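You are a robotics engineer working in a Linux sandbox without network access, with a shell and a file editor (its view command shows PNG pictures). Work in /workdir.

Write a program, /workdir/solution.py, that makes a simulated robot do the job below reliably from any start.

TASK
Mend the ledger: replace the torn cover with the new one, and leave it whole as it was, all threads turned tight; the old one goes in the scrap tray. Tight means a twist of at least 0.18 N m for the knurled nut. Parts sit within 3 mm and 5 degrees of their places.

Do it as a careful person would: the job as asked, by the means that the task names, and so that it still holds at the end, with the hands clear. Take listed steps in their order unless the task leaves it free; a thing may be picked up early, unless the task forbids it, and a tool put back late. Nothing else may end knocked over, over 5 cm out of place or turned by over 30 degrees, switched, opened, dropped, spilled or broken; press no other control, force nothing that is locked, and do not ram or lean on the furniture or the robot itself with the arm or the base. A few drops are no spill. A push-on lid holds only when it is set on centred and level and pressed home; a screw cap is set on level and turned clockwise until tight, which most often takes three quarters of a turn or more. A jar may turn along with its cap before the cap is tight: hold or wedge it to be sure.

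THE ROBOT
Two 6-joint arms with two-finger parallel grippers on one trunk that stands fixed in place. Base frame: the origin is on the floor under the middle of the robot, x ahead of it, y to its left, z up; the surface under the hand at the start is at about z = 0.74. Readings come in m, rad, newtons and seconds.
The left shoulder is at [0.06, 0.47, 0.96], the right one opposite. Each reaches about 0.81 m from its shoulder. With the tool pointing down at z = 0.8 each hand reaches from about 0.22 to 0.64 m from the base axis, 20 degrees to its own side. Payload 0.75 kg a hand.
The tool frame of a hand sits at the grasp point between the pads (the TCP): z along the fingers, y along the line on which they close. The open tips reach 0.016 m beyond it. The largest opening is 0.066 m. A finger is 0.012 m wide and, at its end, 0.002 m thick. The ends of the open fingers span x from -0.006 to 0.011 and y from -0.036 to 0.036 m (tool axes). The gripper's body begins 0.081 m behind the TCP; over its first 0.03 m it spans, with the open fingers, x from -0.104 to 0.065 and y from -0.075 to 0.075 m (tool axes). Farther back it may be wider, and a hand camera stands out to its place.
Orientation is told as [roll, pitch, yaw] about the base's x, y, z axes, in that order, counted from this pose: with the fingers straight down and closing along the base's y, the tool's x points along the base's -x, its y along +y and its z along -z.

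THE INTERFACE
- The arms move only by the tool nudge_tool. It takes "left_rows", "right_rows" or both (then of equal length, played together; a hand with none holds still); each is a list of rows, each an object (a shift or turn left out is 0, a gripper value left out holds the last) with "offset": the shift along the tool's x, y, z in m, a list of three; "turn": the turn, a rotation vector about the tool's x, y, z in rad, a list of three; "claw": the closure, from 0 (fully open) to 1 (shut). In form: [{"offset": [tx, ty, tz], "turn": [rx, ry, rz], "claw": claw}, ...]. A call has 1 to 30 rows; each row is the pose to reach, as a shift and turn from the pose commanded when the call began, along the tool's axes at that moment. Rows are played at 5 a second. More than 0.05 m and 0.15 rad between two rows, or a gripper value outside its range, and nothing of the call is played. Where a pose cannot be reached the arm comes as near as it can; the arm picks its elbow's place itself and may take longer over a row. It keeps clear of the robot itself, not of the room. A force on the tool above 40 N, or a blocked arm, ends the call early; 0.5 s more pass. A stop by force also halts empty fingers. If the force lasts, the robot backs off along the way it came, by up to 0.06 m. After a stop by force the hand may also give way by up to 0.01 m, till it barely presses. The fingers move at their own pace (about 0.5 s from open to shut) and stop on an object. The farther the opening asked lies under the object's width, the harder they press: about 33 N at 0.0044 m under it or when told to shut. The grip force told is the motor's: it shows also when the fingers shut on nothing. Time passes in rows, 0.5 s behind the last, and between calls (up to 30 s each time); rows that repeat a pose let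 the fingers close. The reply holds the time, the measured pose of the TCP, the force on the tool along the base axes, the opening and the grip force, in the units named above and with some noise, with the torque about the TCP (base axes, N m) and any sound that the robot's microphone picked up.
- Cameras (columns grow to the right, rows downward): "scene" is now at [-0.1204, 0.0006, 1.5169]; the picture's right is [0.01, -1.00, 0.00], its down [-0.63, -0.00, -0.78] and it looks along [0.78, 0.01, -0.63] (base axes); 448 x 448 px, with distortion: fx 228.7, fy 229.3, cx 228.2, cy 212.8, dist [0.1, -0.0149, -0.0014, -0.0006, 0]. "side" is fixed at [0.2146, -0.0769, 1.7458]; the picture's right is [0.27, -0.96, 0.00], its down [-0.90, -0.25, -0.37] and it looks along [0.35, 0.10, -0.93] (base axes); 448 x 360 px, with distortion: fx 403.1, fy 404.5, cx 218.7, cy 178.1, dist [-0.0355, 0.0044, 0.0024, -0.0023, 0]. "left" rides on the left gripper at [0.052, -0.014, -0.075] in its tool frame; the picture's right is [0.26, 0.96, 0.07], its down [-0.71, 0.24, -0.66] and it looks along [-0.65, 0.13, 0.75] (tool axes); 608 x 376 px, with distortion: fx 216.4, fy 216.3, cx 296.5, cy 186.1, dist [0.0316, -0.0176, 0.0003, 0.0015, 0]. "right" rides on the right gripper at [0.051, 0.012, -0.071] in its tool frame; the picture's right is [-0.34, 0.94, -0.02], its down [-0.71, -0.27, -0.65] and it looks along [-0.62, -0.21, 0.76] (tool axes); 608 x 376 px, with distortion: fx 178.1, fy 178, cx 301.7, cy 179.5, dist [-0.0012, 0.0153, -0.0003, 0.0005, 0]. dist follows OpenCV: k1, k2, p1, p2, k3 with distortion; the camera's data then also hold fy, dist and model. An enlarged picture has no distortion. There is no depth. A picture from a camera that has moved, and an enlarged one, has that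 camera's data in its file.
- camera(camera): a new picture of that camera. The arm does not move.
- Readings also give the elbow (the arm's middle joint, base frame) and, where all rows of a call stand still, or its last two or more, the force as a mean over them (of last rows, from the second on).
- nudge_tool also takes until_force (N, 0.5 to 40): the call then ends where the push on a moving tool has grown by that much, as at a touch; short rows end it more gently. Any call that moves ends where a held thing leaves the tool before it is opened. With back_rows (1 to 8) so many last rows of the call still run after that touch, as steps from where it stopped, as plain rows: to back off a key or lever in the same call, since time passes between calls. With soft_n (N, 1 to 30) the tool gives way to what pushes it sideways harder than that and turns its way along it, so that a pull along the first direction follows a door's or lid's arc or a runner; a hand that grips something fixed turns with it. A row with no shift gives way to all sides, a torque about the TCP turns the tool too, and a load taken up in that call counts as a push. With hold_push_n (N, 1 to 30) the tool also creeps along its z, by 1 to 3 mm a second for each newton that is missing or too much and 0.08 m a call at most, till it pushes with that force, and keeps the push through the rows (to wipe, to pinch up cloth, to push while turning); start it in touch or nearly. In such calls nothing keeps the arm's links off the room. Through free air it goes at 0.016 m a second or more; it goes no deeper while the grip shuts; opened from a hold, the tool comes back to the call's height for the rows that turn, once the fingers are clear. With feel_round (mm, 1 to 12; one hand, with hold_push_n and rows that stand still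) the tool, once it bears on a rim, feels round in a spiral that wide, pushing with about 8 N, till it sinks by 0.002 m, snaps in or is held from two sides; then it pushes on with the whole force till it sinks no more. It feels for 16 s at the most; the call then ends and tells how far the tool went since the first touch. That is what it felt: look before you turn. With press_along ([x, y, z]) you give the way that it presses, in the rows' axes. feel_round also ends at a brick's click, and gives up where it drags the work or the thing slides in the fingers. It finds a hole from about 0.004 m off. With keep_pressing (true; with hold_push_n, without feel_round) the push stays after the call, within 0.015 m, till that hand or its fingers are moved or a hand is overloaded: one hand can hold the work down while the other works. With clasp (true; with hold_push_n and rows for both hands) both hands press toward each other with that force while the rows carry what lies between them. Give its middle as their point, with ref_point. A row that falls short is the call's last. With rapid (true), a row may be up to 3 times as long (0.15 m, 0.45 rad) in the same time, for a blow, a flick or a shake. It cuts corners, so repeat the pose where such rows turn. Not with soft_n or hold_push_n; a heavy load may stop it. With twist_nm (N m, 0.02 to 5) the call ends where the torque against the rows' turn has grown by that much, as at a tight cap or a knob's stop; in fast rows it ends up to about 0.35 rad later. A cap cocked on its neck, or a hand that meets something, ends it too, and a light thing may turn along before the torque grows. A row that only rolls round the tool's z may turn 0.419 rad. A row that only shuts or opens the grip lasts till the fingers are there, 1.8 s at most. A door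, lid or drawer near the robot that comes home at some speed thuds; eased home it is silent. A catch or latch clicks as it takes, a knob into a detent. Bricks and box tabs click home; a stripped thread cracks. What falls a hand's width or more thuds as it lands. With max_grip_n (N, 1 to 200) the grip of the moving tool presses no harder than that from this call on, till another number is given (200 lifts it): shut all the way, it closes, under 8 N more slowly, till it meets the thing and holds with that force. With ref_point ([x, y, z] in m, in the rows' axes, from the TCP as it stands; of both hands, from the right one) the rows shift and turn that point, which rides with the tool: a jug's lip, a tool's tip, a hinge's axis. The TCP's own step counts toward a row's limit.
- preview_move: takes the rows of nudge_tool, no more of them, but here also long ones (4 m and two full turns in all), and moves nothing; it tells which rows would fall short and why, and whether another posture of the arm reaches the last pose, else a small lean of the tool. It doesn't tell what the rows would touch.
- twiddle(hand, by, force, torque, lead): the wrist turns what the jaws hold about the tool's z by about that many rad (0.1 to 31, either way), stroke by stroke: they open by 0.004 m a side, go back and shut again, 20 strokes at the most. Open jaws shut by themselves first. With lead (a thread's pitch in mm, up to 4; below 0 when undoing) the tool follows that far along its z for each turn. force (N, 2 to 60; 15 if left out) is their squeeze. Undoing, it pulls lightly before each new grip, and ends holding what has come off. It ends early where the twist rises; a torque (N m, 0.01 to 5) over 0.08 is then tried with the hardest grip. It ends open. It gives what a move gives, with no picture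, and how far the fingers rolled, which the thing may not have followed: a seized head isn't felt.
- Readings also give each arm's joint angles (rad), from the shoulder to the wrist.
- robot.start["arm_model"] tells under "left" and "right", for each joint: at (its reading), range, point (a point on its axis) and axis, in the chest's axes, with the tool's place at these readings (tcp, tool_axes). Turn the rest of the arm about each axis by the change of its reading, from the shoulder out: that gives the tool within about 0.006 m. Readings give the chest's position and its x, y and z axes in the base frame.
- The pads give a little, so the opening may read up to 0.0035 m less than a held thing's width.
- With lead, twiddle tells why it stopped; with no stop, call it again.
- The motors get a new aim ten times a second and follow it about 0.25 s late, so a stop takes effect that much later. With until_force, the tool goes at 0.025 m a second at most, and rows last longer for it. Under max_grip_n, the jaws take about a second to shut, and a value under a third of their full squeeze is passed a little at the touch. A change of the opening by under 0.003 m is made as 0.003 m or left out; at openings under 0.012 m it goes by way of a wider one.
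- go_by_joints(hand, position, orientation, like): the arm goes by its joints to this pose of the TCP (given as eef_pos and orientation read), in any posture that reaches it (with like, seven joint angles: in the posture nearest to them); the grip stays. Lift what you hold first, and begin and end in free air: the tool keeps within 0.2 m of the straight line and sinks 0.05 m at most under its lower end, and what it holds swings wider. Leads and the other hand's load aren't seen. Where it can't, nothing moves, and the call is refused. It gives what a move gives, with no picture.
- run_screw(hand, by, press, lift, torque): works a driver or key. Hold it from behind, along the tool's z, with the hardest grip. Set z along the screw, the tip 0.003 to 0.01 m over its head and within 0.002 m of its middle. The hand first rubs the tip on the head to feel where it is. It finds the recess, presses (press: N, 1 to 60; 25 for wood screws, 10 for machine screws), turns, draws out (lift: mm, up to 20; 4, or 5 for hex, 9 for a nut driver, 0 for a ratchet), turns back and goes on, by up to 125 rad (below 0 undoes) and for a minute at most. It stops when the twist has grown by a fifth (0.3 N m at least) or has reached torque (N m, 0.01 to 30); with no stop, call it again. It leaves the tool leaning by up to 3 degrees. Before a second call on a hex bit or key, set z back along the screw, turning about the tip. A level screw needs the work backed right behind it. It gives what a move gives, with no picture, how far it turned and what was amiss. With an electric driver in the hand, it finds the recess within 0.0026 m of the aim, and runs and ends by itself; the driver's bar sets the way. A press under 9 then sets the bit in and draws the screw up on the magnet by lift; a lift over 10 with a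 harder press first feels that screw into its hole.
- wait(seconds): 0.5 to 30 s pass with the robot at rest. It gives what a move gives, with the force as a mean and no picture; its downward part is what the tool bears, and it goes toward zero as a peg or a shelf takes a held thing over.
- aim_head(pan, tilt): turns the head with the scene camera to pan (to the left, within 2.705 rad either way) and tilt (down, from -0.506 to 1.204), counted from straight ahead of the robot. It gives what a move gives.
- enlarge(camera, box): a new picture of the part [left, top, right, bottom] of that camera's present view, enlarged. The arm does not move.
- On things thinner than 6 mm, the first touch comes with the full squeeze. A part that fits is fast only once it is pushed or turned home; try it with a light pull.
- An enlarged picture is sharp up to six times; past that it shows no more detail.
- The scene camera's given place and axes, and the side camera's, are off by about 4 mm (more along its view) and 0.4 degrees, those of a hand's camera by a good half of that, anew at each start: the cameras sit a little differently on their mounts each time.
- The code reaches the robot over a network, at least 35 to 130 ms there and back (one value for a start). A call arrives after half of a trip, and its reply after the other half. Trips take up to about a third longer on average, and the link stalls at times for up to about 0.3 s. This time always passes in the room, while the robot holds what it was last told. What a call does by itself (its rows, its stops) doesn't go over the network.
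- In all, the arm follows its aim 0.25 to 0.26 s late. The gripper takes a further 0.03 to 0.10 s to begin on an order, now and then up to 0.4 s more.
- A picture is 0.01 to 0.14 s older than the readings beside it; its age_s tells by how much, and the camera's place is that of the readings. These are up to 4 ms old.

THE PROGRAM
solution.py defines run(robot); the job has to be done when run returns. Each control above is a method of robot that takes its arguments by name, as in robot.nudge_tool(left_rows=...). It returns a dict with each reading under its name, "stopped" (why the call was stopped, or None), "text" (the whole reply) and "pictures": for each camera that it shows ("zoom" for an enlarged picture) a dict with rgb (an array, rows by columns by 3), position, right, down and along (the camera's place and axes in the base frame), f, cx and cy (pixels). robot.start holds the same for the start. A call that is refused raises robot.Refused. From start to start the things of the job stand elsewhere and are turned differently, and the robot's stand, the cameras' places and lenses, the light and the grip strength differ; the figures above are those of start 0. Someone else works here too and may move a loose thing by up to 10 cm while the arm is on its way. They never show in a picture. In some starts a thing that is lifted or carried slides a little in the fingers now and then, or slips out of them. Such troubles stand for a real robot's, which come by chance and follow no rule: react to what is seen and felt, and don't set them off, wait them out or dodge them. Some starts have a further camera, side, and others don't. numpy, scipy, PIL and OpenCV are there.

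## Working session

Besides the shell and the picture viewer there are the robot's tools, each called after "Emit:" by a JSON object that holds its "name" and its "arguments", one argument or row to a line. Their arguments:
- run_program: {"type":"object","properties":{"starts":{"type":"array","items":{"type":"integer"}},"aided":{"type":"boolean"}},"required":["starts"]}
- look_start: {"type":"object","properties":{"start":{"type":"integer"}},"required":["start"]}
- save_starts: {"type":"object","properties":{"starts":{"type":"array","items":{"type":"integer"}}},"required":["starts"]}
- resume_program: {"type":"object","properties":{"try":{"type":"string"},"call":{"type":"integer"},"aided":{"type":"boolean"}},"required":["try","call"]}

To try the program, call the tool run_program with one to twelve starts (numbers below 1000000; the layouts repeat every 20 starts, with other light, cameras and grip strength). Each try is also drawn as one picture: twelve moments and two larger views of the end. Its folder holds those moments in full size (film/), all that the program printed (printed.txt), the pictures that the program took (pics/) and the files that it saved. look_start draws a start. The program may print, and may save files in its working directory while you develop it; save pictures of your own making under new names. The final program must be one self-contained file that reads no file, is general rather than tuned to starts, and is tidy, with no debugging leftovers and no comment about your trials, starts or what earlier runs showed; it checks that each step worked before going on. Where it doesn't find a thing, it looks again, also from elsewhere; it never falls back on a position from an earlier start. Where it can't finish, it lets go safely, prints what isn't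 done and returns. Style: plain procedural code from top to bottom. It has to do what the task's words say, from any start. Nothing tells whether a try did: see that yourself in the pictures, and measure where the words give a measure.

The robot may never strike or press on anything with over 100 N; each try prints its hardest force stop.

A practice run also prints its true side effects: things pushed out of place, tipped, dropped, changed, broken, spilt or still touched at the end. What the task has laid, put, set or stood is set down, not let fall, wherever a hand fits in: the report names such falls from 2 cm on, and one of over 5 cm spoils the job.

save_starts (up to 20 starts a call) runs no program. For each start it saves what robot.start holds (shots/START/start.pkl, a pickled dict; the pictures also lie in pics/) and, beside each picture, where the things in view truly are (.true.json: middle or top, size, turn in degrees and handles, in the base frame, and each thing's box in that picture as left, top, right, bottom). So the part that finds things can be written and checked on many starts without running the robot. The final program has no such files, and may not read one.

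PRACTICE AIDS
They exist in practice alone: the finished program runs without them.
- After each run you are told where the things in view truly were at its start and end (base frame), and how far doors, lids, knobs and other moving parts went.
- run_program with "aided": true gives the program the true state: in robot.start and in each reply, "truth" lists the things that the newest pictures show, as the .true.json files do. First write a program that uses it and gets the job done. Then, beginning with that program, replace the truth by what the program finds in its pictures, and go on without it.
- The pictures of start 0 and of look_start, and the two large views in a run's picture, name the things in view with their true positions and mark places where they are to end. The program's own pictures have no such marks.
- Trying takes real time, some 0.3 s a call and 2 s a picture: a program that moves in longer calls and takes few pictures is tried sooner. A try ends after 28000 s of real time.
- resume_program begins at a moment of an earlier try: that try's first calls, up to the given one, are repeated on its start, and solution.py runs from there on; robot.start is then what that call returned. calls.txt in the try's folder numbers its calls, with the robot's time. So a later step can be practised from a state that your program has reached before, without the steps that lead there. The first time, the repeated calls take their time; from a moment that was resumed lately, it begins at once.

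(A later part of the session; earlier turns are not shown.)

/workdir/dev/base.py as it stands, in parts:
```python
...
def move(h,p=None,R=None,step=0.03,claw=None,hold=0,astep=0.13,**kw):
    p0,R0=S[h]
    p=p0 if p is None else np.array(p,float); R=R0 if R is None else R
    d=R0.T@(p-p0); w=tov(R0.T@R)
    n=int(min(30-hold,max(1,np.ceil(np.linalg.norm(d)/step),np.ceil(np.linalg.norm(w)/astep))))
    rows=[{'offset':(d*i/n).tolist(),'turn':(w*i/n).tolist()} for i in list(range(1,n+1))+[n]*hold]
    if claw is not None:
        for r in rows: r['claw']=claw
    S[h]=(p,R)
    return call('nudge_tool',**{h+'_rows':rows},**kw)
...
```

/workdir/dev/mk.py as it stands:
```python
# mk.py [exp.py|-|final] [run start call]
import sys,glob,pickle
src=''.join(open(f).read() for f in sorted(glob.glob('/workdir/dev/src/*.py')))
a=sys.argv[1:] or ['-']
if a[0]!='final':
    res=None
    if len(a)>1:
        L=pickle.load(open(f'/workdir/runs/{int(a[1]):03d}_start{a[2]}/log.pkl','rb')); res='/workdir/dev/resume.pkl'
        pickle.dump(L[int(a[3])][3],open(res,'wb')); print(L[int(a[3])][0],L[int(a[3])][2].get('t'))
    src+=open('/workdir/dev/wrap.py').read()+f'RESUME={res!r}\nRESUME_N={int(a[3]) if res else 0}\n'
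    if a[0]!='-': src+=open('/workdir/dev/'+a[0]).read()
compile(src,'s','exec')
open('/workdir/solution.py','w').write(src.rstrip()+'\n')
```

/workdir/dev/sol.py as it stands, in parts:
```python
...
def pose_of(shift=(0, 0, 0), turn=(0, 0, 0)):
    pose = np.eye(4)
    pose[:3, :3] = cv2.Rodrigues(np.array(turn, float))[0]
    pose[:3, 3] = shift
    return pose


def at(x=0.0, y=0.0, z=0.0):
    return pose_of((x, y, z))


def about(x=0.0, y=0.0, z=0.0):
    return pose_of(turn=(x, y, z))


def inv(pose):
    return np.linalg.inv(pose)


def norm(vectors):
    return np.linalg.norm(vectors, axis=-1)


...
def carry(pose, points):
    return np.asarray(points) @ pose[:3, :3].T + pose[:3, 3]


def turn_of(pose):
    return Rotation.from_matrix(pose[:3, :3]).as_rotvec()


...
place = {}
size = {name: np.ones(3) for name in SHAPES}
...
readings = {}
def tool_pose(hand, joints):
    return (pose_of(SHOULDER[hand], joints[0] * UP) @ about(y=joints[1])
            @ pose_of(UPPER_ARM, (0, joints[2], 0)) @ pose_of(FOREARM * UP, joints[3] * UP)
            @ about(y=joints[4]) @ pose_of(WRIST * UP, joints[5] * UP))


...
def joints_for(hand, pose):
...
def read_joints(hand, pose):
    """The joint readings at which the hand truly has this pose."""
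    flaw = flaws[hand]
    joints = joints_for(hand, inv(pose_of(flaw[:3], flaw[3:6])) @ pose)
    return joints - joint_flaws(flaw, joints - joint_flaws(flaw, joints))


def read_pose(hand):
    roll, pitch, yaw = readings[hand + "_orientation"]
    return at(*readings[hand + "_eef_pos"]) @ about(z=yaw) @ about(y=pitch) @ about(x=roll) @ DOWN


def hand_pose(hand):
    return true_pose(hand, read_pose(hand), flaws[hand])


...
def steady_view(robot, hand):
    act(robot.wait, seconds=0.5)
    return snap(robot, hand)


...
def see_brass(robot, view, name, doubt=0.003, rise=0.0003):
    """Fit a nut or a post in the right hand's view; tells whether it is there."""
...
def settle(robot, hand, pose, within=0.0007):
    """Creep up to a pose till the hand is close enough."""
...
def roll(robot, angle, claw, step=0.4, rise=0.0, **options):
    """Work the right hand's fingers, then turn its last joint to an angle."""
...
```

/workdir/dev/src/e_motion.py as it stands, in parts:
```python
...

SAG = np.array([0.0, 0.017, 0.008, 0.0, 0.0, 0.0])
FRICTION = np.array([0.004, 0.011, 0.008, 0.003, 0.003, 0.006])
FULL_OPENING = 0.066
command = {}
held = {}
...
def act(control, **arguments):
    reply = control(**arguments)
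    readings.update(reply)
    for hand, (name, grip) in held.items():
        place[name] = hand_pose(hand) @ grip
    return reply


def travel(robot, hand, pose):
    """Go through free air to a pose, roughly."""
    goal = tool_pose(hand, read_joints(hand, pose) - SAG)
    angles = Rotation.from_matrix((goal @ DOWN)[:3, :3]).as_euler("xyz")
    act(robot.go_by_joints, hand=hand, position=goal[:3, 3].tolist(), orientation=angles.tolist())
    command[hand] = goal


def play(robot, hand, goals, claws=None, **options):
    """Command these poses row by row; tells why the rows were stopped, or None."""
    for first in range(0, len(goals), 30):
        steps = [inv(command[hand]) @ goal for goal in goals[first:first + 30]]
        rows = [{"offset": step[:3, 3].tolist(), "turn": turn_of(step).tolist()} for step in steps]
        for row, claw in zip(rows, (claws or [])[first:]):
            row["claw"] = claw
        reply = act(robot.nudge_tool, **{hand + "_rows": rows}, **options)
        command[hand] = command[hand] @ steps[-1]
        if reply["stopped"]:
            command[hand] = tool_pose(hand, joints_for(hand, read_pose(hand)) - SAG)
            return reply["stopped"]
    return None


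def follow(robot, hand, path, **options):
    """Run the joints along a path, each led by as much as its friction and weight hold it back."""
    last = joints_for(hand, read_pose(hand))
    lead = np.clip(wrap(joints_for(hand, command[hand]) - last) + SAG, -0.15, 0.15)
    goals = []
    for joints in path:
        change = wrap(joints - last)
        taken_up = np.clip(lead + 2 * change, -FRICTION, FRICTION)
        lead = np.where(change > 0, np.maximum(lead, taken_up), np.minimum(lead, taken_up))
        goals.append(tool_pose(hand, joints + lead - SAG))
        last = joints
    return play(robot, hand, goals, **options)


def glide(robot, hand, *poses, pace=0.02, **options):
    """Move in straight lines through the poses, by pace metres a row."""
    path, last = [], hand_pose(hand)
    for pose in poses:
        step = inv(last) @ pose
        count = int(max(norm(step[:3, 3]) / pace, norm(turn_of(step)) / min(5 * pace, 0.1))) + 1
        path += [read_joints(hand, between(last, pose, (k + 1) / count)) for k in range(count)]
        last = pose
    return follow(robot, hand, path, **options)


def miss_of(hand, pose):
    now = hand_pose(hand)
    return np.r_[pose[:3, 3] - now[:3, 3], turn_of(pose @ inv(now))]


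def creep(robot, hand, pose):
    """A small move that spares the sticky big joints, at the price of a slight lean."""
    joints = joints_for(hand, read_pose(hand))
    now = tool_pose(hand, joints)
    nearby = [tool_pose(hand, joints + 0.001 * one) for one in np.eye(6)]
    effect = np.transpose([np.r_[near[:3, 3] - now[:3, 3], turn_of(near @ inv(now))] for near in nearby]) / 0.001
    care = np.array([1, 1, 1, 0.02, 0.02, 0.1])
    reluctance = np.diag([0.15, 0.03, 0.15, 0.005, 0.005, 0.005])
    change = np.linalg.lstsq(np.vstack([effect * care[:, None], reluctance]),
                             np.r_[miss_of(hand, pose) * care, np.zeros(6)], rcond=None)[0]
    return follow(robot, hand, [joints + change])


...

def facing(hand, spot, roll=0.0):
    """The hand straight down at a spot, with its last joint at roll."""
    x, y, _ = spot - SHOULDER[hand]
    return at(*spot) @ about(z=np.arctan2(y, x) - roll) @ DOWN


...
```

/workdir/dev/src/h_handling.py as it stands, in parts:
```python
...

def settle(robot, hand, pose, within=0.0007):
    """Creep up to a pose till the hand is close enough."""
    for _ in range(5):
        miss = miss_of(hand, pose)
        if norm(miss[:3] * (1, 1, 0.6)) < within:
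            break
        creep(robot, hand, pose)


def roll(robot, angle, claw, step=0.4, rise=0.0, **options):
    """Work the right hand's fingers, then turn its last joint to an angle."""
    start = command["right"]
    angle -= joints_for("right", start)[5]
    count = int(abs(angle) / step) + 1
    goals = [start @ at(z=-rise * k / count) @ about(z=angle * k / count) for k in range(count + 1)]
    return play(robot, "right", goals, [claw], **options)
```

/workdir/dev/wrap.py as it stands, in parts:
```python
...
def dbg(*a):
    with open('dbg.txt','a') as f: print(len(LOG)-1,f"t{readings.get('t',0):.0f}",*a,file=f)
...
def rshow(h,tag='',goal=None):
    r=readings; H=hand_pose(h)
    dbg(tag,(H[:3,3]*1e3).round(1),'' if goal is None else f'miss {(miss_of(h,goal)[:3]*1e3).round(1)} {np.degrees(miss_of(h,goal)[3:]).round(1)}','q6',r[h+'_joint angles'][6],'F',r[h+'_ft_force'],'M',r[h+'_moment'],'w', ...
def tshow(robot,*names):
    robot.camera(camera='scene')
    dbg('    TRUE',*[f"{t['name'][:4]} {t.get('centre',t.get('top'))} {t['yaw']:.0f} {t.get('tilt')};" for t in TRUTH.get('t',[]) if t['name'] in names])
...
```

```bash
cd /workdir/dev; python - <<'E'
s=open('src/e_motion.py').read()
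s=s.replace("""SAG = np.array([0.0, 0.017, 0.008, 0.0, 0.0, 0.0])
FRICTION = np.array([0.004, 0.011, 0.008, 0.003, 0.003, 0.006])
""","""FRICTION = np.array([0.0035, 0.012, 0.009, 0.005, 0.003, 0.007])
STIFFNESS = np.array([120.0, 240.0, 200.0, 45.0, 45.0, 18.0])
""")
s=s.replace('''def travel(''','''def sag(joints):
    """How far its own weight bends the arm's joints past their aim."""
    forearm = np.sin(joints[1] + joints[2])
    return np.array([0, 0.0167 * (np.sin(joints[1] + 0.2) + 0.5 * forearm), 0.01 * forearm, 0, 0, 0])


def leverage(hand, joints):
    """How the tool shifts and turns with each joint."""
    now = tool_pose(hand, joints)
    nearby = [tool_pose(hand, joints + 0.001 * one) for one in np.eye(6)]
    return np.transpose([np.r_[near[:3, 3] - now[:3, 3], turn_of(near @ inv(now))] for near in nearby]) / 0.001


def travel(''')
s=s.replace("""    goal = tool_pose(hand, read_joints(hand, pose) - SAG)
""","""    joints = read_joints(hand, pose)
    goal = tool_pose(hand, joints - sag(joints))
""")
s=s.replace("""            command[hand] = tool_pose(hand, joints_for(hand, read_pose(hand)) - SAG)
""","""            joints = joints_for(hand, read_pose(hand))
            command[hand] = tool_pose(hand, joints - sag(joints))
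""")
a=s.index('def follow'); b=s.index('def glide')
s=s[:a]+'''def follow(robot, hand, path, push=(0, 0, 0), **options):
    """Run the joints along a path, each led by as much as its friction, its weight and the push hold it back."""
    path = np.array([joints_for(hand, read_pose(hand)), *path])
    goals = []
    for k, joints in enumerate(path):
        heading = path[min(k + 2, len(path) - 1)] - path[max(k - 2, 0)]
        lead = FRICTION * np.clip(heading / 0.0015, -1, 1) + push @ leverage(hand, joints)[:3] / STIFFNESS
        goals.append(tool_pose(hand, joints + lead - sag(joints)))
    return play(robot, hand, goals, **options)


'''+s[b:]
s=s.replace("""    now = tool_pose(hand, joints)
    nearby = [tool_pose(hand, joints + 0.001 * one) for one in np.eye(6)]
    effect = np.transpose([np.r_[near[:3, 3] - now[:3, 3], turn_of(near @ inv(now))] for near in nearby]) / 0.001
    care""","    care").replace("effect * care[:, None]","leverage(hand, joints) * care[:, None]")
open('src/e_motion.py','w').write(s)
E
cat > x3.py <<'E'
def experiment(robot):
    h='right'; n='nut0'; s=size[n][0]
    g=at(z=-.0386)@hand_pose(h)
    for k,off in enumerate([(0,0),(0,0),(0,0)]):
        glide(robot,h,at(z=0.008)@hand_pose(h),pace=.003); rshow(h,'up',g)
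        glide(robot,h,at(z=0.045)@g,pace=.01); rshow(h,'up',g)
        v=steady_view(robot,h); see_brass(robot,v,n,rise=.001); see_brass(robot,v,'post0'); held[h]=(n,inv(hand_pose(h))@place[n]); dbg(held[h][1][:3,3]*1e3)
        goal=pose_of(place['post0'][:3,3]+(*off,0.0055)-(g@held[h][1])[:3,3])@g
        glide(robot,h,at(z=0.009)@goal,pace=.008); rshow(h,'glide',goal); settle(robot,h,at(z=.009)@goal); rshow(h,f'over {off}',goal)
        glide(robot,h,at(z=-.002)@goal,pace=.002); rshow(h,'down',goal);tshow(robot,'knurled nut')
    for k in range(8):
        roll(robot,-2.85,0.35); rshow(h,'back',goal)
        r=roll(robot,2.85,1,rise=-0.001,twist_nm=.15); rshow(h,'on',goal); tshow(robot,'knurled nut','torn cover')
        if r: dbg(readings['text']); break
    act(robot.wait,seconds=.5); rshow(h,'wait',goal)
    for k in range(14):
        play(robot,h,[command[h]@about(z=.04)]*3); rshow(h,'step',goal); tshow(robot,'knurled nut','torn cover')
    act(robot.wait,seconds=.5);act(robot.wait,seconds=.5)
E
python mk.py x3.py 13 7 77
```

```text
nudge_tool 111.3
```

Emit:
{"name": "resume_program", "arguments": {
  "try": "013_start7",
  "call": 77,
  "aided": true
}}

```text
start 7: the program ran to its end; ended at 251 s after 93 calls; force stops 0; side effects: ar back is still touched; picture: runs/014_start7/film.png
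truly, at the start (base frame, m): back board middle [0.436, -0.129, 0.759], turned -78.0 degrees; page section middle [0.437, -0.131, 0.739], turned -78.0 degrees; page section middle [0.437, -0.131, 0.748], turned -78.0 degrees; page section middle [0.437, -0.131, 0.757], turned -78.0 degrees; new cover middle [0.456, -0.306, 0.738], turned -81.0 degrees; knurled nut middle [0.387, -0.206, 0.787], turned -146.0 degrees; knurled nut middle [0.512, -0.179, 0.786], turned 20.0 degrees; torn cover middle [0.436, -0.129, 0.77], turned -78.0 degrees; scrap tray top [0.489, 0.216, 0.734], turned -89.0 degrees; scrap tray middle [0.489, 0.216, 0.746], turned -89.0 degrees; guide card middle [0.414, 0.466, 0.786], turned -93.0 degrees
truly, at the end (base frame, m): back board middle [0.435, -0.133, 0.759], turned -80.0 degrees; page section middle [0.435, -0.136, 0.739], turned -80.0 degrees; page section middle [0.435, -0.136, 0.748], turned -80.0 degrees; new cover middle [0.456, -0.306, 0.738], turned -81.0 degrees; knurled nut middle [0.474, -0.33, 0.748], turned -39.0 degrees; knurled nut middle [0.509, -0.186, 0.786], turned 18.0 degrees; torn cover middle [0.434, -0.134, 0.77], turned -80.0 degrees; scrap tray top [0.489, 0.216, 0.734], turned -89.0 degrees; guide card middle [0.419, 0.542, 0.786], turned -93.0 degrees; guide card middle [0.416, 0.504, 0.786], turned -93.0 degrees; guide card middle [0.414, 0.466, 0.786], turned -93.0 degrees; guide card middle [0.421, 0.579, 0.786], turned -93.0 degrees; guide card middle [0.423, 0.617, 0.786], turned -93.0 degrees; guide card middle [0.426, 0.655, 0.786], turned -93.0 degrees; guide stand middle [0.421, 0.579, 0.744], turned -93.0 degrees; leaflet middle [0.782, -0.236, 0.863], turned -91.0 degrees
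```

```bash
cd /workdir/runs/014*; cat dbg.txt | cut -c1-200
```

```text
78 t113 up [ 372.6 -200.7  858.2] miss [  0.3   0.3 -45.2] [ 0.1 -0.1 -0.1] q6 0.0 F [0.7, 0.1, -6.8] M [0.12, -0.01, 0.08] w 0.0262 31.0
79 t114 up [ 372.9 -200.3  858.2] miss [ -0.   -0.1 -45.2] [-0.  -0.2  0. ] q6 0.002 F [3.1, 1.8, 0.2] M [-0.12, 0.04, 0.18] w 0.0262 30.9
82 t115   fit ['nut0'] 1.00 19 d [ 1.1  0.4 -1.2] [-0.  0.  0.] -> [ 374.1 -199.2  835.3] 13.1 1.0
83 t115   fit ['post0'] 0.75 16 d [-0.1 -0.6  0. ] [-0.  0. -0.] -> [ 373.9 -200.3  785.6] 12.3 0.9
83 t115 [-1.5644  0.1374 22.9   ]
84 t117 glide [ 371.5 -202.3  821.6] miss [ 1.2  0.9 -7.6] [ 0.3 -0.2 -0.2] q6 0.002 F [1.9, 0.7, 2.6] M [-0.08, 0.12, -0.02] w 0.0262 32.0
85 t118 over (0, 0) [ 372.9 -200.9  822.6] miss [-0.3 -0.6 -8.6] [-0.1  0.2  0.1] q6 0.003 F [5.5, 4.6, -5.7] M [-0.09, 0.03, 0.14] w 0.0262 30.6
86 t120 down [ 370.9 -202.3  816. ] miss [ 1.7  0.8 -2. ] [ 0.2 -0.2 -0.3] q6 -0.003 F [-3.7, -2.9, 13.0] M [-0.24, 0.25, -0.09] w 0.0262 30.5
87 t120     TRUE knur [0.385, -0.208, 0.796] 28 1; knur [0.512, -0.179, 0.786] 20 0;
88 t121 up [ 370.8 -203.   823.7] miss [  2.1   2.6 -10.7] [ 0.3 -0.1 -0.4] q6 -0.003 F [-0.2, 0.2, -6.2] M [0.09, -0.09, -0.03] w 0.0262 30.9
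89 t123 up [ 372.9 -200.7  856.1] miss [ -0.    0.3 -43.1] [ 0.2 -0.2  0.3] q6 0.009 F [0.4, -1.0, -6.8] M [0.03, -0.12, 0.11] w 0.0262 30.6
92 t124   fit ['nut0'] 1.00 21 d [ 0.   0.2 -0.2] [-0. -0.  0.] -> [ 374.  -199.6  833.1] 12.9 1.2
93 t124   fit ['post0'] 0.67 15 d [-0.1  0.1  0. ] [-0. -0.  0.] -> [ 373.7 -200.2  785.6] 12.3 0.9
93 t124 [-1.6685  0.2594 23.0771]
94 t126 glide [ 371.3 -201.7  822. ] miss [ 1.2  0.2 -7.8] [ 0.1 -0.3 -0.1] q6 0.0 F [0.5, 0.3, 3.0] M [-0.08, 0.09, -0.05] w 0.0262 31.1
99 t131 over (0, 0) [ 372.7 -201.3  821.7] miss [-0.2 -0.2 -7.5] [-0.   0.1  0. ] q6 0.003 F [5.3, 4.3, -6.2] M [0.05, 0.01, 0.02] w 0.0262 30.7
100 t133 down [ 371.2 -201.2  815.9] miss [ 1.3 -0.3 -1.7] [ 0.  -0.2 -0.1] q6 -0.003 F [-1.3, 0.3, 13.6] M [-0.27, 0.25, -0.02] w 0.0262 31.5
101 t133     TRUE knur [0.385, -0.207, 0.796] 27 0; knur [0.513, -0.179, 0.786] 20 0;
102 t134 up [ 370.7 -201.8  821.7] miss [ 2.1  1.4 -8.6] [ 0.1 -0.3 -0.2] q6 -0.002 F [-0.7, -0.2, -7.6] M [0.11, -0.07, -0.05] w 0.0262 31.4
103 t136 up [ 372.5 -200.9  856.8] miss [  0.4   0.5 -43.8] [ 0.2 -0.2 -0.3] q6 -0.002 F [-0.3, 0.6, -6.2] M [0.07, -0.05, 0.0] w 0.0262 30.7
106 t137   fit ['nut0'] 1.00 21 d [ 0.4 -0.2 -0.2] [-0. -0.  0.] -> [ 374.4 -199.7  834.2] 13.4 1.2
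107 t137   fit ['post0'] 0.60 15 d [ 0.2 -0.3  0. ] [-0.  0.  0.] -> [ 374.  -200.5  785.7] 12.3 0.9
107 t137 [-1.912  -0.1264 23.3073]
108 t139 glide [ 371.3 -201.9  822. ] miss [ 0.7  0.5 -7.5] [ 0.1 -0.1 -0.1] q6 0.0 F [2.4, 0.5, 3.5] M [-0.1, 0.05, 0.17] w 0.0262 31.0
113 t144 over (0, 0) [ 372.3 -201.9  822.5] miss [-0.3  0.5 -8. ] [0.1 0.1 0. ] q6 0.005 F [6.9, 5.8, -4.2] M [-0.11, 0.07, -0.02] w 0.0262 30.6
114 t146 down [ 370.8 -201.4  815.9] miss [ 1.3  0.  -1.4] [-0.  -0.3  0.2] q6 0.002 F [-3.4, -2.8, 13.0] M [-0.24, 0.21, -0.08] w 0.0262 31.6
115 t146     TRUE knur [0.385, -0.207, 0.796] 27 0; knur [0.513, -0.179, 0.786] 20 0;
116 t149 back [ 370.6 -202.8  809.3] miss [1.5 1.4 5.1] [   0.6   -0.6 -162.9] q6 -2.843 F [-0.8, 0.4, 1.3] M [0.06, -0.13, -0.08] w 0.0432 0.0
117 t155 on [ 369.7 -202.6  808.6] miss [2.4 1.2 5.9] [ -0.2   0.5 162.6] q6 2.84 F [-1.6, -2.1, 2.2] M [0.06, -0.13, 0.16] w 0.0262 30.9
118 t155     TRUE knur [0.381, -0.212, 0.795] 77 32; knur [0.513, -0.179, 0.786] 20 0; torn [0.437, -0.129, 0.77] -78 0;
119 t159 back [ 369.9 -202.4  808. ] miss [2.2 1.  6.5] [   0.3   -0.6 -162.6] q6 -2.838 F [-0.6, 0.4, 2.1] M [-0.05, 0.06, -0.07] w 0.0432 0.1
120 t166 on [ 372.9 -202.6  808.8] miss [-0.9  1.2  5.6] [ -1.1   0.3 162.4] q6 2.834 F [1.1, -0.8, 2.3] M [0.02, -0.17, 0.18] w 0.0279 30.6
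121 t166     TRUE knur [0.384, -0.213, 0.794] 111 34; knur [0.511, -0.181, 0.786] 20 0; torn [0.435, -0.131, 0.77] -78 0;
122 t170 back [ 370.6 -203.3  807.1] miss [1.4 1.9 7.4] [   0.5   -0.5 -162.9] q6 -2.843 F [3.0, 1.3, 2.1] M [-0.04, 0.07, -0.13] w 0.0428 0.0
123 t177 on [ 372.7 -204.8  806.7] miss [-0.7  3.4  7.8] [ -0.6   0.6 163.2] q6 2.843 F [0.7, -0.8, 2.8] M [0.06, -0.03, 0.05] w 0.0279 30.7
124 t177     TRUE knur [0.385, -0.214, 0.793] 144 38; knur [0.509, -0.183, 0.786] 20 0; torn [0.434, -0.133, 0.77] -78 0;
125 t181 back [ 370.9 -203.5  805.9] miss [1.2 2.1 8.6] [   0.6   -0.6 -162.3] q6 -2.834 F [0.6, 0.1, 0.9] M [0.09, -0.05, -0.15] w 0.0428 0.1
126 t188 on [ 370.  -204.8  804.5] miss [2.1 3.4 9.9] [ -0.3   0.6 162.8] q6 2.838 F [-0.8, -1.9, 3.2] M [0.01, -0.12, 0.19] w 0.0146 30.8
127 t188     TRUE knur [0.381, -0.214, 0.798] -126 90; knur [0.51, -0.18, 0.786] 18 0; torn [0.435, -0.128, 0.77] -80 0;
128 t192 back [ 370.4 -204.3  804. ] miss [ 1.6  2.9 10.5] [   0.5   -0.6 -162.5] q6 -2.836 F [0.7, 1.3, 1.9] M [-0.08, 0.05, -0.04] w 0.0425 0.0
129 t198 on [ 367.9 -204.9  803.8] miss [ 4.2  3.6 10.7] [  0.3   0.9 162.7] q6 2.836 F [-1.3, -2.4, 3.2] M [-0.12, 0.14, 0.15] w 0.0051 31.3
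130 t198     TRUE knur [0.474, -0.33, 0.748] -39 90; knur [0.509, -0.186, 0.786] 18 0; torn [0.434, -0.134, 0.77] -80 0;
131 t202 back [ 369.9 -203.4  803.7] miss [ 2.2  2.  10.8] [   0.4   -0.5 -162.7] q6 -2.841 F [0.8, 1.0, 1.3] M [0.0, 0.06, -0.11] w 0.0432 0.1
132 t209 on [ 370.1 -203.   803.8] miss [ 1.9  1.6 10.7] [ -0.4   0.5 162.9] q6 2.843 F [-0.8, -1.9, 3.0] M [-0.01, 0.11, 0.14] w 0.0051 30.6
133 t209     TRUE knur [0.474, -0.33, 0.748] -39 90; knur [0.509, -0.187, 0.786] 18 0; torn [0.434, -0.134, 0.77] -80 0;
134 t213 back [ 370.  -202.2  803.3] miss [ 2.1  0.8 11.1] [   0.5   -0.2 -162.8] q6 -2.841 F [1.2, 0.9, 1.7] M [-0.07, 0.12, -0.13] w 0.0432 0.1
135 t219 on [ 369.5 -202.3  803.3] miss [ 2.6  0.9 11.2] [ -0.4   0.5 162.6] q6 2.838 F [-0.1, -0.1, 2.8] M [-0.06, 0.15, 0.11] w 0.0051 30.9
136 t219     TRUE knur [0.474, -0.33, 0.748] -39 90; knur [0.508, -0.186, 0.786] 18 0; torn [0.434, -0.134, 0.77] -80 0;
137 t224 back [ 369.6 -201.9  802. ] miss [ 2.4  0.5 12.4] [   0.6   -0.4 -162.9] q6 -2.843 F [-1.6, -0.8, 1.9] M [0.04, -0.06, -0.1] w 0.0432 0.0
138 t231 on [ 369.3 -202.4  801.7] miss [ 2.8  1.  12.8] [ -0.3   0.6 162.7] q6 2.843 F [-1.2, -1.3, 6.2] M [0.02, 0.04, 0.16] w 0.0051 30.8
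139 t231     TRUE knur [0.474, -0.33, 0.748] -39 90; knur [0.508, -0.186, 0.786] 18 0; torn [0.434, -0.134, 0.77] -80 0;
140 t232 wait [ 369.3 -202.4  801.7] miss [ 2.8  1.  12.8] [ -0.3   0.6 162.9] q6 2.845 F [-1.7, -1.8, 5.9] M [-0.05, 0.12, 0.11] w 0.0051 30.9
141 t234 step [ 369.2 -202.4  801.7] miss [ 2.9  1.  12.8] [ -0.3   0.6 165. ] q6 2.883 F [-2.9, -2.4, 5.3] M [0.02, 0.05, 0.17] w 0.0051 31.0
142 t234     TRUE knur [0.474, -0.33, 0.748] -39 90; knur [0.508, -0.186, 0.786] 18 0; torn [0.434, -0.134, 0.77] -80 0;
143 t235 step [ 369.1 -202.4  801.7] miss [ 2.9  1.  12.8] [ -0.3   0.5 167.3] q6 2.923 F [-2.6, -3.3, 4.3] M [0.03, 0.04, 0.2] w 0.0051 31.1
144 t235     TRUE knur [0.474, -0.33, 0.748] -39 90; knur [0.508, -0.186, 0.786] 18 0; torn [0.434, -0.134, 0.77] -80 0;
145 t236 step [ 369.1 -202.4  801.7] miss [ 2.9  1.  12.8] [ -0.4   0.5 169.6] q6 2.964 F [-3.0, -3.2, 4.3] M [0.06, 0.03, 0.14] w 0.0051 31.0
146 t236     TRUE knur [0.474, -0.33, 0.748] -39 90; knur [0.508, -0.186, 0.786] 18 0; torn [0.434, -0.134, 0.77] -80 0;
147 t237 step [ 369.2 -202.4  801.7] miss [ 2.9  1.  12.8] [ -0.4   0.7 171.7] q6 3.0 F [-3.6, -2.8, 4.3] M [0.01, 0.08, 0.18] w 0.0048 30.5
148 t237     TRUE knur [0.474, -0.33, 0.748] -39 90; knur [0.508, -0.186, 0.786] 18 0; torn [0.434, -0.134, 0.77] -80 0;
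149 t239 step [ 369.2 -202.4  801.7] miss [ 2.9  1.  12.8] [ -0.4   0.6 174. ] q6 3.04 F [-0.9, -1.3, 3.1] M [0.09, -0.1, 0.21] w 0.0048 30.8
150 t239     TRUE knur [0.474, -0.33, 0.748] -39 90; knur [0.508, -0.186, 0.786] 18 0; torn [0.434, -0.134, 0.77] -80 0;
151 t240 step [ 369.5 -202.9  801.8] miss [ 2.6  1.5 12.7] [  0.1   0.  175.7] q6 3.054 F [-2.6, -1.5, 2.8] M [0.01, -0.24, 0.26] w 0.0048 31.0
152 t240     TRUE knur [0.474, -0.33, 0.748] -39 90; knur [0.508, -0.186, 0.786] 18 0; torn [0.434, -0.134, 0.77] -80 0;
153 t241 step [ 369.6 -202.8  801.7] miss [ 2.5  1.4 12.7] [  0.5  -0.5 176.4] q6 3.056 F [3.0, 3.0, 6.3] M [-0.23, 0.11, 0.26] w 0.0048 30.7
154 t241     TRUE knur [0.474, -0.33, 0.748] -39 90; knur [0.508, -0.186, 0.786] 18 0; torn [0.434, -0.134, 0.77] -80 0;
155 t242 step [ 369.8 -202.9  801.5] miss [ 2.3  1.5 12.9] [  1.5  -2.  177.9] q6 3.056 F [1.3, 2.8, 5.2] M [-0.28, 0.04, 0.24] w 0.0051 31.7
156 t242     TRUE knur [0.474, -0.33, 0.748] -39 90; knur [0.508, -0.186, 0.786] 18 0; torn [0.434, -0.134, 0.77] -80 0;
157 t243 step [ 369.8 -202.9  801.5] miss [ 2.3  1.5 12.9] [  1.5  -2.  178. ] q6 3.056 F [2.1, 2.8, 5.0] M [-0.26, 0.07, 0.18] w 0.0051 31.0
158 t243     TRUE knur [0.474, -0.33, 0.748] -39 90; knur [0.509, -0.186, 0.786] 18 0; torn [0.434, -0.134, 0.77] -80 0;
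159 t245 step [ 369.9 -203.2  801.5] miss [ 2.2  1.8 12.9] [  2.2  -3.  179.2] q6 3.058 F [-2.1, 0.4, 5.5] M [-0.14, -0.16, 0.21] w 0.0051 31.0
160 t245     TRUE knur [0.474, -0.33, 0.748] -39 90; knur [0.509, -0.186, 0.786] 18 0; torn [0.434, -0.134, 0.77] -80 0;
161 t245 step [ 369.9 -203.2  801.5] miss [ 2.2  1.8 12.9] [  2.2  -3.  179.2] q6 3.058 F [-0.5, 1.1, 5.1] M [-0.2, -0.07, 0.21] w 0.0051 31.1
162 t245     TRUE knur [0.474, -0.33, 0.748] -39 90; knur [0.509, -0.186, 0.786] 18 0; torn [0.434, -0.134, 0.77] -80 0;
163 t247 step [ 370.4 -203.4  801.1] miss [ 1.7  2.  13.3] [  -3.1    4.6 -178.9] q6 3.058 F [1.2, 3.8, 5.6] M [-0.19, -0.23, 0.17] w 0.0051 31.1
164 t247     TRUE knur [0.474, -0.33, 0.748] -39 90; knur [0.509, -0.186, 0.786] 18 0; torn [0.434, -0.134, 0.77] -80 0;
165 t248 step [ 370.4 -203.4  801.1] miss [ 1.7  2.  13.3] [  -3.1    4.6 -178.9] q6 3.058 F [1.3, 4.3, 6.0] M [-0.28, -0.06, 0.19] w 0.0051 30.6
166 t248     TRUE knur [0.474, -0.33, 0.748] -39 90; knur [0.509, -0.186, 0.786] 18 0; torn [0.434, -0.134, 0.77] -80 0;
167 t249 step [ 370.6 -203.8  801.1] miss [ 1.5  2.4 13.4] [  -4.1    6.  -177.1] q6 3.056 F [1.3, 5.8, 8.5] M [-0.3, 0.0, 0.07] w 0.0054 31.0
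168 t249     TRUE knur [0.474, -0.33, 0.748] -39 90; knur [0.509, -0.186, 0.786] 18 0; torn [0.434, -0.134, 0.77] -80 0;
170 t251 END real 151 cpu 1
```

```bash
cd /workdir/dev
python - <<'E'
s=open('src/e_motion.py').read()
a=s.index('def creep'); b=s.index('def facing')
s=s[:a]+'''def creep(robot, hand, *poses, pace=0.003, **options):
    """Small moves that spare the arm's two stickiest joints, at the price of a slight lean."""
    joints = joints_for(hand, read_pose(hand))
    effect = leverage(hand, joints)[np.ix_([0, 1, 2, 5], [1, 3, 4, 5])]
    path, last = [], np.zeros(4)
    for pose in poses:
        miss = miss_of(hand, pose)[[0, 1, 2, 5]]
        for step in np.linspace(last, miss, int(norm((miss - last)[:3]) / pace) + 2)[1:]:
            path.append(joints + np.insert(np.linalg.solve(effect, step), [0, 1], 0))
        last = miss
    return follow(robot, hand, path, **options)


def settle(robot, hand, pose, within=0.001):
    """Creep up to a pose till the hand is close enough."""
    for _ in range(4):
        if norm(miss_of(hand, pose)[:3] * (1, 1, 0.7)) > within:
            creep(robot, hand, pose)


def set_opening(robot, hand, width):
    """Stop pushing on whatever the hand touches, and then work the fingers."""
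    joints = joints_for(hand, read_pose(hand))
    rest = tool_pose(hand, joints - sag(joints))
    play(robot, hand, [rest] * 3, [None, None, 1 - width / FULL_OPENING])


'''+s[b:]
s=s.replace("""            row["claw"] = claw
""","""            if claw is not None:
                row["claw"] = claw
""")
open('src/e_motion.py','w').write(s)
s=open('src/h_handling.py').read()
a=s.index('def settle'); b=s.index('def roll')
s=s[:a]+s[b:]
open('src/h_handling.py','w').write(s)
E
cat > x3.py <<'E'
def experiment(robot):
    h='right'; n='nut0'; s=size[n][0]
    g=at(z=-.0386)@hand_pose(h)
    def over(p): return pose_of(p-(g@held[h][1])[:3,3])@g
    side=over(carry(place['post0'],(0.025,0,0)))
    glide(robot,h,at(z=.015)@side,at(z=.005)@side,pace=.008); rshow(h,'side',side)
    creep(robot,h,at(z=-.004)@side,pace=.002); rshow(h,'touch',side)
    follow(robot,h,[]); rshow(h,'relax',side)
    held[h]=(n,at(z=-miss_of(h,side)[2])@held[h][1])
    for k,off in enumerate([(0,0),(.002,0),(0,.002),(-.002,0),(0,-.002),(0,0)]):
        creep(robot,h,at(z=0.008)@hand_pose(h)); rshow(h,'up',g)
        glide(robot,h,at(z=0.045)@g,pace=.01)
        v=steady_view(robot,h); see_brass(robot,v,n,rise=.0001); see_brass(robot,v,'post0'); held[h]=(n,inv(hand_pose(h))@place[n]); dbg(held[h][1][:3,3]*1e3)
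        goal=over(place['post0'][:3,3]+(*off,0.0055))
        glide(robot,h,at(z=0.010)@goal,pace=.008); rshow(h,'glide',goal); settle(robot,h,at(z=.008)@goal); rshow(h,f'over {off}',goal)
        sp=[at(r*np.cos(a),r*np.sin(a),z)@goal for r,a,z in zip(np.linspace(.0005,.003,22),np.arange(22)*1.0,np.linspace(.004,.0015,22))]
        creep(robot,h,*sp,at(z=.0015)@goal,pace=.004); rshow(h,'spiral',goal);tshow(robot,'knurled nut')
        creep(robot,h,at(z=-.003)@hand_pose(h),pace=.002); rshow(h,'down',goal);tshow(robot,'knurled nut')
    set_opening(robot,h,0.043); rshow(h,'open',goal);tshow(robot,'knurled nut')
    act(robot.wait,seconds=.5);act(robot.wait,seconds=.5)
E
python mk.py x3.py 13 7 77
```

```text
nudge_tool 111.3
```

Emit:
{"name": "resume_program", "arguments": {
  "try": "013_start7",
  "call": 77,
  "aided": true
}}

```text
start 7: the program ran to its end; ended at 211 s after 85 calls; force stops 0; side effects: none; picture: runs/015_start7/film.png
truly, at the start (base frame, m): back board middle [0.436, -0.129, 0.759], turned -78.0 degrees; page section middle [0.437, -0.131, 0.739], turned -78.0 degrees; page section middle [0.437, -0.131, 0.748], turned -78.0 degrees; page section middle [0.437, -0.131, 0.757], turned -78.0 degrees; new cover middle [0.456, -0.306, 0.738], turned -81.0 degrees; knurled nut middle [0.387, -0.206, 0.787], turned -146.0 degrees; knurled nut middle [0.512, -0.179, 0.786], turned 20.0 degrees; torn cover middle [0.436, -0.129, 0.77], turned -78.0 degrees; scrap tray top [0.489, 0.216, 0.734], turned -89.0 degrees; scrap tray middle [0.489, 0.216, 0.746], turned -89.0 degrees; guide card middle [0.414, 0.466, 0.786], turned -93.0 degrees
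truly, at the end (base frame, m): back board middle [0.431, -0.137, 0.759], turned -78.0 degrees; page section middle [0.431, -0.137, 0.739], turned -78.0 degrees; page section middle [0.431, -0.137, 0.748], turned -78.0 degrees; page section middle [0.431, -0.137, 0.757], turned -78.0 degrees; new cover middle [0.456, -0.306, 0.738], turned -81.0 degrees; knurled nut middle [0.381, -0.213, 0.792], turned 26.0 degrees; knurled nut middle [0.506, -0.187, 0.786], turned 20.0 degrees; torn cover middle [0.43, -0.136, 0.77], turned -78.0 degrees; scrap tray top [0.489, 0.216, 0.734], turned -89.0 degrees; guide card middle [0.419, 0.542, 0.786], turned -93.0 degrees; guide card middle [0.416, 0.504, 0.786], turned -93.0 degrees; guide card middle [0.414, 0.466, 0.786], turned -93.0 degrees; guide card middle [0.421, 0.579, 0.786], turned -93.0 degrees; guide card middle [0.423, 0.617, 0.786], turned -93.0 degrees; guide card middle [0.426, 0.655, 0.786], turned -93.0 degrees; guide stand middle [0.421, 0.579, 0.744], turned -93.0 degrees
```

```bash
cd /workdir/runs/015*; cat dbg.txt | sed 's/ q6 [-0-9.]*//; s/ M \[.*//' | cut -c1-150
```

```text
78 t114 side [ 396.6 -195.6  811.5] miss [ 1.4  0.7 -4.3] [ 0.1 -0.1 -0.4] F [2.0, 1.4, 2.8]
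79 t115 touch [ 397.  -195.9  806.8] miss [1.  1.  0.4] [ 0.4 -0.1 -0.1] F [-8.4, -7.6, 13.0]
80 t116 relax [ 397.  -195.9  807. ] miss [1.  1.  0.2] [ 0.4 -0.1 -0.1] F [-3.9, -3.0, 1.8]
81 t118 up [ 396.1 -197.   813.6] miss [-23.2  -3.4  -0.6] [ 0.6 -0.2 -0. ] F [3.0, 2.4, -6.2]
85 t120   fit ['nut0'] 0.59 17 d [-0.6 -0.4 -0. ] [ 0. -0.  0.] -> [ 371.6 -201.8  835.1] 12.9 1.3
86 t120   fit ['post0'] 0.60 15 d [-0.  -0.8  0. ] [ 0. -0. -0.] -> [ 374.  -200.5  785.6] 12.3 0.9
86 t120 [-0.3731  0.3258 21.4344]
87 t123 glide [ 373.3 -202.2  821.4] miss [ 0.4  2.  -8.9] [ 0.3 -0.1  0. ] F [0.6, 1.1, 3.3]
91 t127 over (0, 0) [ 373.7 -200.1  819.5] miss [-0.  -0.1 -7. ] [-0.2 -0.1 -0.1] F [2.5, 1.7, -5.6]
92 t132 spiral [ 373.7 -200.8  813.2] miss [-0.1  0.6 -0.6] [ 0.  -0.4  0.2] F [-5.4, -4.4, -4.6]
93 t132     TRUE knur [0.387, -0.206, 0.792] 27 0; knur [0.512, -0.18, 0.786] 20 0;
94 t133 down [ 374.1 -200.7  812.8] miss [-0.4  0.5 -0.3] [ 0.2 -0.4  0.2] F [-8.2, -6.8, 10.1]
95 t133     TRUE knur [0.388, -0.206, 0.792] 27 0; knur [0.512, -0.18, 0.786] 20 0;
96 t135 up [ 374.6 -200.6  819.3] miss [-1.7  0.2 -6.2] [ 0.1 -0.1  0.1] F [5.6, 4.6, -5.9]
100 t137   fit ['nut0'] 0.56 18 d [-0.7 -0.3 -0. ] [-0. -0.  0.] -> [ 370.8 -201.5  835.1] 13.2 1.0
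101 t137   fit ['post0'] 0.73 15 d [-0.1 -1.1  0. ] [ 0. -0. -0.] -> [ 373.9 -200.8  785.6] 12.3 0.9
101 t137 [-0.3731  0.3258 21.4344]
102 t140 glide [ 375.1 -201.5  820.9] miss [ 0.6  0.3 -8.3] [ 0.4 -0.3 -0.6] F [0.7, 1.7, 3.4]
102 t140 over (0.002, 0) [ 375.1 -201.5  820.9] miss [ 0.6  0.3 -8.3] [ 0.4 -0.3 -0.6] F [0.7, 1.7, 3.4]
103 t145 spiral [ 377.1 -200.5  816.7] miss [-1.4 -0.8 -4.1] [ 0.1 -0.1 -0.1] F [-1.3, -0.6, 3.0]
104 t145     TRUE knur [0.391, -0.206, 0.796] 27 0; knur [0.512, -0.18, 0.786] 20 0;
105 t146 down [ 377.1 -200.4  816.6] miss [-1.4 -0.9 -4. ] [ 0.1 -0.1 -0.1] F [-5.1, -4.1, 9.7]
106 t146     TRUE knur [0.391, -0.206, 0.796] 27 0; knur [0.512, -0.18, 0.786] 20 0;
107 t148 up [ 375.9 -201.3  823.2] miss [ -3.    0.8 -10.1] [ 0.2 -0.2  0. ] F [3.1, 2.2, -5.2]
111 t151   fit ['nut0'] 0.56 18 d [-0.8 -0.2 -0. ] [ 0. -0.  0.] -> [ 372.2 -200.7  836. ] 13.0 1.1
112 t151   fit ['post0'] 0.80 15 d [ 0.2 -0.1  0. ] [-0.  0. -0.] -> [ 374.2 -200.8  785.6] 12.3 0.9
112 t151 [-0.3731  0.3258 21.4344]
113 t153 glide [ 372.6 -199.9  820.4] miss [ 1.4  0.7 -7.9] [-0.  -0.2 -0.2] F [0.9, 0.4, 2.9]
114 t154 over (0, 0.002) [ 374.  -200.   820.4] miss [-0.1  0.7 -7.9] [0.  0.2 0.2] F [-1.8, -1.2, -0.1]
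115 t159 spiral [ 374.  -201.1  812.9] miss [-0.   1.9 -0.3] [ 0.2 -0.2  0.2] F [1.7, -0.9, -1.6]
116 t159     TRUE knur [0.388, -0.207, 0.792] 26 0; knur [0.513, -0.18, 0.786] 20 0;
117 t160 down [ 374.  -201.1  812.6] miss [-0.   1.9 -0. ] [ 0.2 -0.2  0.2] F [-7.7, -6.5, 10.2]
118 t160     TRUE knur [0.388, -0.207, 0.792] 26 0; knur [0.513, -0.18, 0.786] 20 0;
119 t162 up [ 373.3 -202.1  820.4] miss [-0.5  1.7 -7.4] [ 0.3 -0.3 -0. ] F [4.4, 3.0, -5.6]
123 t164   fit ['nut0'] 0.56 18 d [-0.9 -0.2 -0. ] [-0.  0.  0.] -> [ 371.  -201.6  836.6] 12.9 1.2
124 t164   fit ['post0'] 0.73 15 d [-1.4 -1.2 -0. ] [-0.  0.  0.] -> [ 373.  -202.3  785.6] 12.3 0.9
124 t164 [-0.3731  0.3258 21.4344]
125 t167 glide [ 370.6 -204.   821.1] miss [ 0.2  1.3 -8.5] [ 0.4  0.  -0.4] F [2.1, 1.1, 2.6]
129 t171 over (-0.002, 0) [ 370.8 -202.9  819.4] miss [ 0.   0.2 -6.8] [0.  0.  0.2] F [3.4, 3.2, -4.1]
130 t176 spiral [ 370.7 -203.8  813. ] miss [ 0.1  1.1 -0.5] [ 0.2 -0.4  0.3] F [0.3, 0.5, -2.6]
131 t176     TRUE knur [0.384, -0.209, 0.792] 26 0; knur [0.51, -0.183, 0.786] 20 0;
132 t178 down [ 370.7 -203.7  812.7] miss [ 0.1  1.  -0.2] [ 0.2 -0.4  0.3] F [-5.5, -4.8, 8.5]
133 t178     TRUE knur [0.384, -0.209, 0.792] 26 0; knur [0.51, -0.183, 0.786] 20 0;
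134 t179 up [ 370.7 -204.3  819.9] miss [ 2.2  3.9 -6.9] [ 0.2 -0.2  0.3] F [4.8, 3.8, -5.2]
138 t182   fit ['nut0'] 0.50 20 d [ 0.4  0.1 -0. ] [ 0. -0. -0.] -> [ 372.2 -200.9  834.8] 13.1 1.1
139 t182   fit ['post0'] 0.81 16 d [-3.9 -2.  -0. ] [-0. -0.  0.] -> [ 369.7 -205.   785.7] 12.3 0.9
139 t182 [-0.3731  0.3258 21.4344]
140 t184 glide [ 368.4 -208.2  822.1] miss [ 1.1  0.7 -9.5] [ 0.4 -0.4 -0.4] F [0.9, 2.1, 3.1]
142 t186 over (0, -0.002) [ 370.3 -207.2  820.6] miss [-0.9 -0.3 -8. ] [0.1 0.1 0.1] F [6.3, 4.5, -5.0]
143 t192 spiral [ 369.  -206.1  814. ] miss [ 0.5 -1.5 -1.4] [ 0.2 -0.4 -0.2] F [-0.2, 0.3, -2.8]
144 t192     TRUE knur [0.383, -0.212, 0.793] 27 1; knur [0.508, -0.185, 0.786] 20 0;
145 t193 down [ 369. -206.  813.] miss [ 0.5 -1.6 -0.4] [ 0.2 -0.4 -0.1] F [-3.1, -3.9, 6.9]
146 t193     TRUE knur [0.383, -0.211, 0.792] 26 0; knur [0.508, -0.185, 0.786] 20 0;
147 t195 up [ 368.3 -205.9  819.8] miss [ 4.6  5.5 -6.8] [ 0.1 -0.3 -0. ] F [3.5, 4.1, -4.5]
151 t197   fit ['nut0'] 0.50 20 d [ 0.3  0.1 -0. ] [ 0. -0. -0.] -> [ 374.  -201.2  835.3] 13.0 1.3
152 t197   fit ['post0'] 0.80 15 d [-1.2 -1.4 -0. ] [-0. -0.  0.] -> [ 368.8 -206.6  785.7] 12.3 0.9
152 t197 [-0.3731  0.3258 21.4344]
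153 t199 glide [ 366.9 -206.8  821.1] miss [ 1.7 -0.3 -8.5] [ 0.1 -0.3 -0.1] F [0.6, 2.3, 3.2]
154 t200 over (0, 0) [ 368.9 -207.2  819.5] miss [-0.3  0.1 -6.9] [0.3 0.3 0.2] F [-1.7, -1.8, 2.7]
155 t206 spiral [ 367.5 -208.3  813.5] miss [ 1.1  1.2 -0.9] [ 0.6 -0.2  0.1] F [-0.6, -0.5, -1.6]
156 t206     TRUE knur [0.381, -0.214, 0.792] 26 0; knur [0.506, -0.187, 0.786] 20 0;
157 t207 down [ 367.5 -207.9  813. ] miss [ 1.1  0.8 -0.4] [ 0.5 -0.2  0.1] F [-2.1, -2.3, 6.2]
158 t207     TRUE knur [0.381, -0.213, 0.792] 26 0; knur [0.506, -0.187, 0.786] 20 0;
159 t208 open [ 367.4 -207.8  813.2] miss [ 1.2  0.7 -0.6] [ 0.5 -0.2  0.2] F [2.0, 2.9, -2.0]
160 t208     TRUE knur [0.381, -0.213, 0.792] 26 0; knur [0.506, -0.187, 0.786] 20 0;
162 t211 END real 108 cpu 1
```

```bash
cd /workdir/dev; cat > x3.py <<'E'
def experiment(robot):
    h='right'; n='nut0'; goal=hand_pose(h); held.clear()
    for k in range(8):
        roll(robot,-2.85,0.35)
        r=roll(robot,2.85,1,rise=-0.001,twist_nm=.12); rshow(h,'on',goal); tshow(robot,'knurled nut','torn cover')
        if r: dbg(readings['text'][:300]); break
    act(robot.wait,seconds=.5); rshow(h,'wait',goal)
    for k in range(16):
        play(robot,h,[command[h]@about(z=.04)]*3); rshow(h,'step',goal); tshow(robot,'knurled nut','torn cover')
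    act(robot.wait,seconds=.5);act(robot.wait,seconds=.5)
E
python mk.py x3.py 15 7 160
```

```text
camera None
```

Emit:
{"name": "resume_program", "arguments": {
  "try": "015_start7",
  "call": 160,
  "aided": true
}}

```text
start 7: the program ran to its end; ended at 315 s after 59 calls; force stops 0; side effects: ar back is still touched; picture: runs/016_start7/film.png
truly, at the start (base frame, m): back board middle [0.436, -0.129, 0.759], turned -78.0 degrees; page section middle [0.437, -0.131, 0.739], turned -78.0 degrees; page section middle [0.437, -0.131, 0.748], turned -78.0 degrees; page section middle [0.437, -0.131, 0.757], turned -78.0 degrees; new cover middle [0.456, -0.306, 0.738], turned -81.0 degrees; knurled nut middle [0.387, -0.206, 0.787], turned -146.0 degrees; knurled nut middle [0.512, -0.179, 0.786], turned 20.0 degrees; torn cover middle [0.436, -0.129, 0.77], turned -78.0 degrees; scrap tray top [0.489, 0.216, 0.734], turned -89.0 degrees; scrap tray middle [0.489, 0.216, 0.746], turned -89.0 degrees; guide card middle [0.414, 0.466, 0.786], turned -93.0 degrees
truly, at the end (base frame, m): back board middle [0.436, -0.135, 0.759], turned -77.0 degrees; page section middle [0.437, -0.136, 0.739], turned -77.0 degrees; page section middle [0.437, -0.136, 0.748], turned -77.0 degrees; new cover middle [0.456, -0.306, 0.738], turned -81.0 degrees; knurled nut middle [0.299, -0.308, 0.744], turned 108.0 degrees; knurled nut middle [0.513, -0.184, 0.786], turned 21.0 degrees; torn cover middle [0.436, -0.135, 0.77], turned -77.0 degrees; scrap tray top [0.489, 0.216, 0.734], turned -89.0 degrees; guide card middle [0.419, 0.542, 0.786], turned -93.0 degrees; guide card middle [0.416, 0.504, 0.786], turned -93.0 degrees;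 guide card middle [0.414, 0.466, 0.786], turned -93.0 degrees; guide card middle [0.421, 0.579, 0.786], turned -93.0 degrees; guide card middle [0.423, 0.617, 0.786], turned -93.0 degrees; guide card middle [0.426, 0.655, 0.786], turned -93.0 degrees; guide stand middle [0.421, 0.579, 0.744], turned -93.0 degrees; leaflet middle [0.782, -0.236, 0.863], turned -91.0 degrees
```

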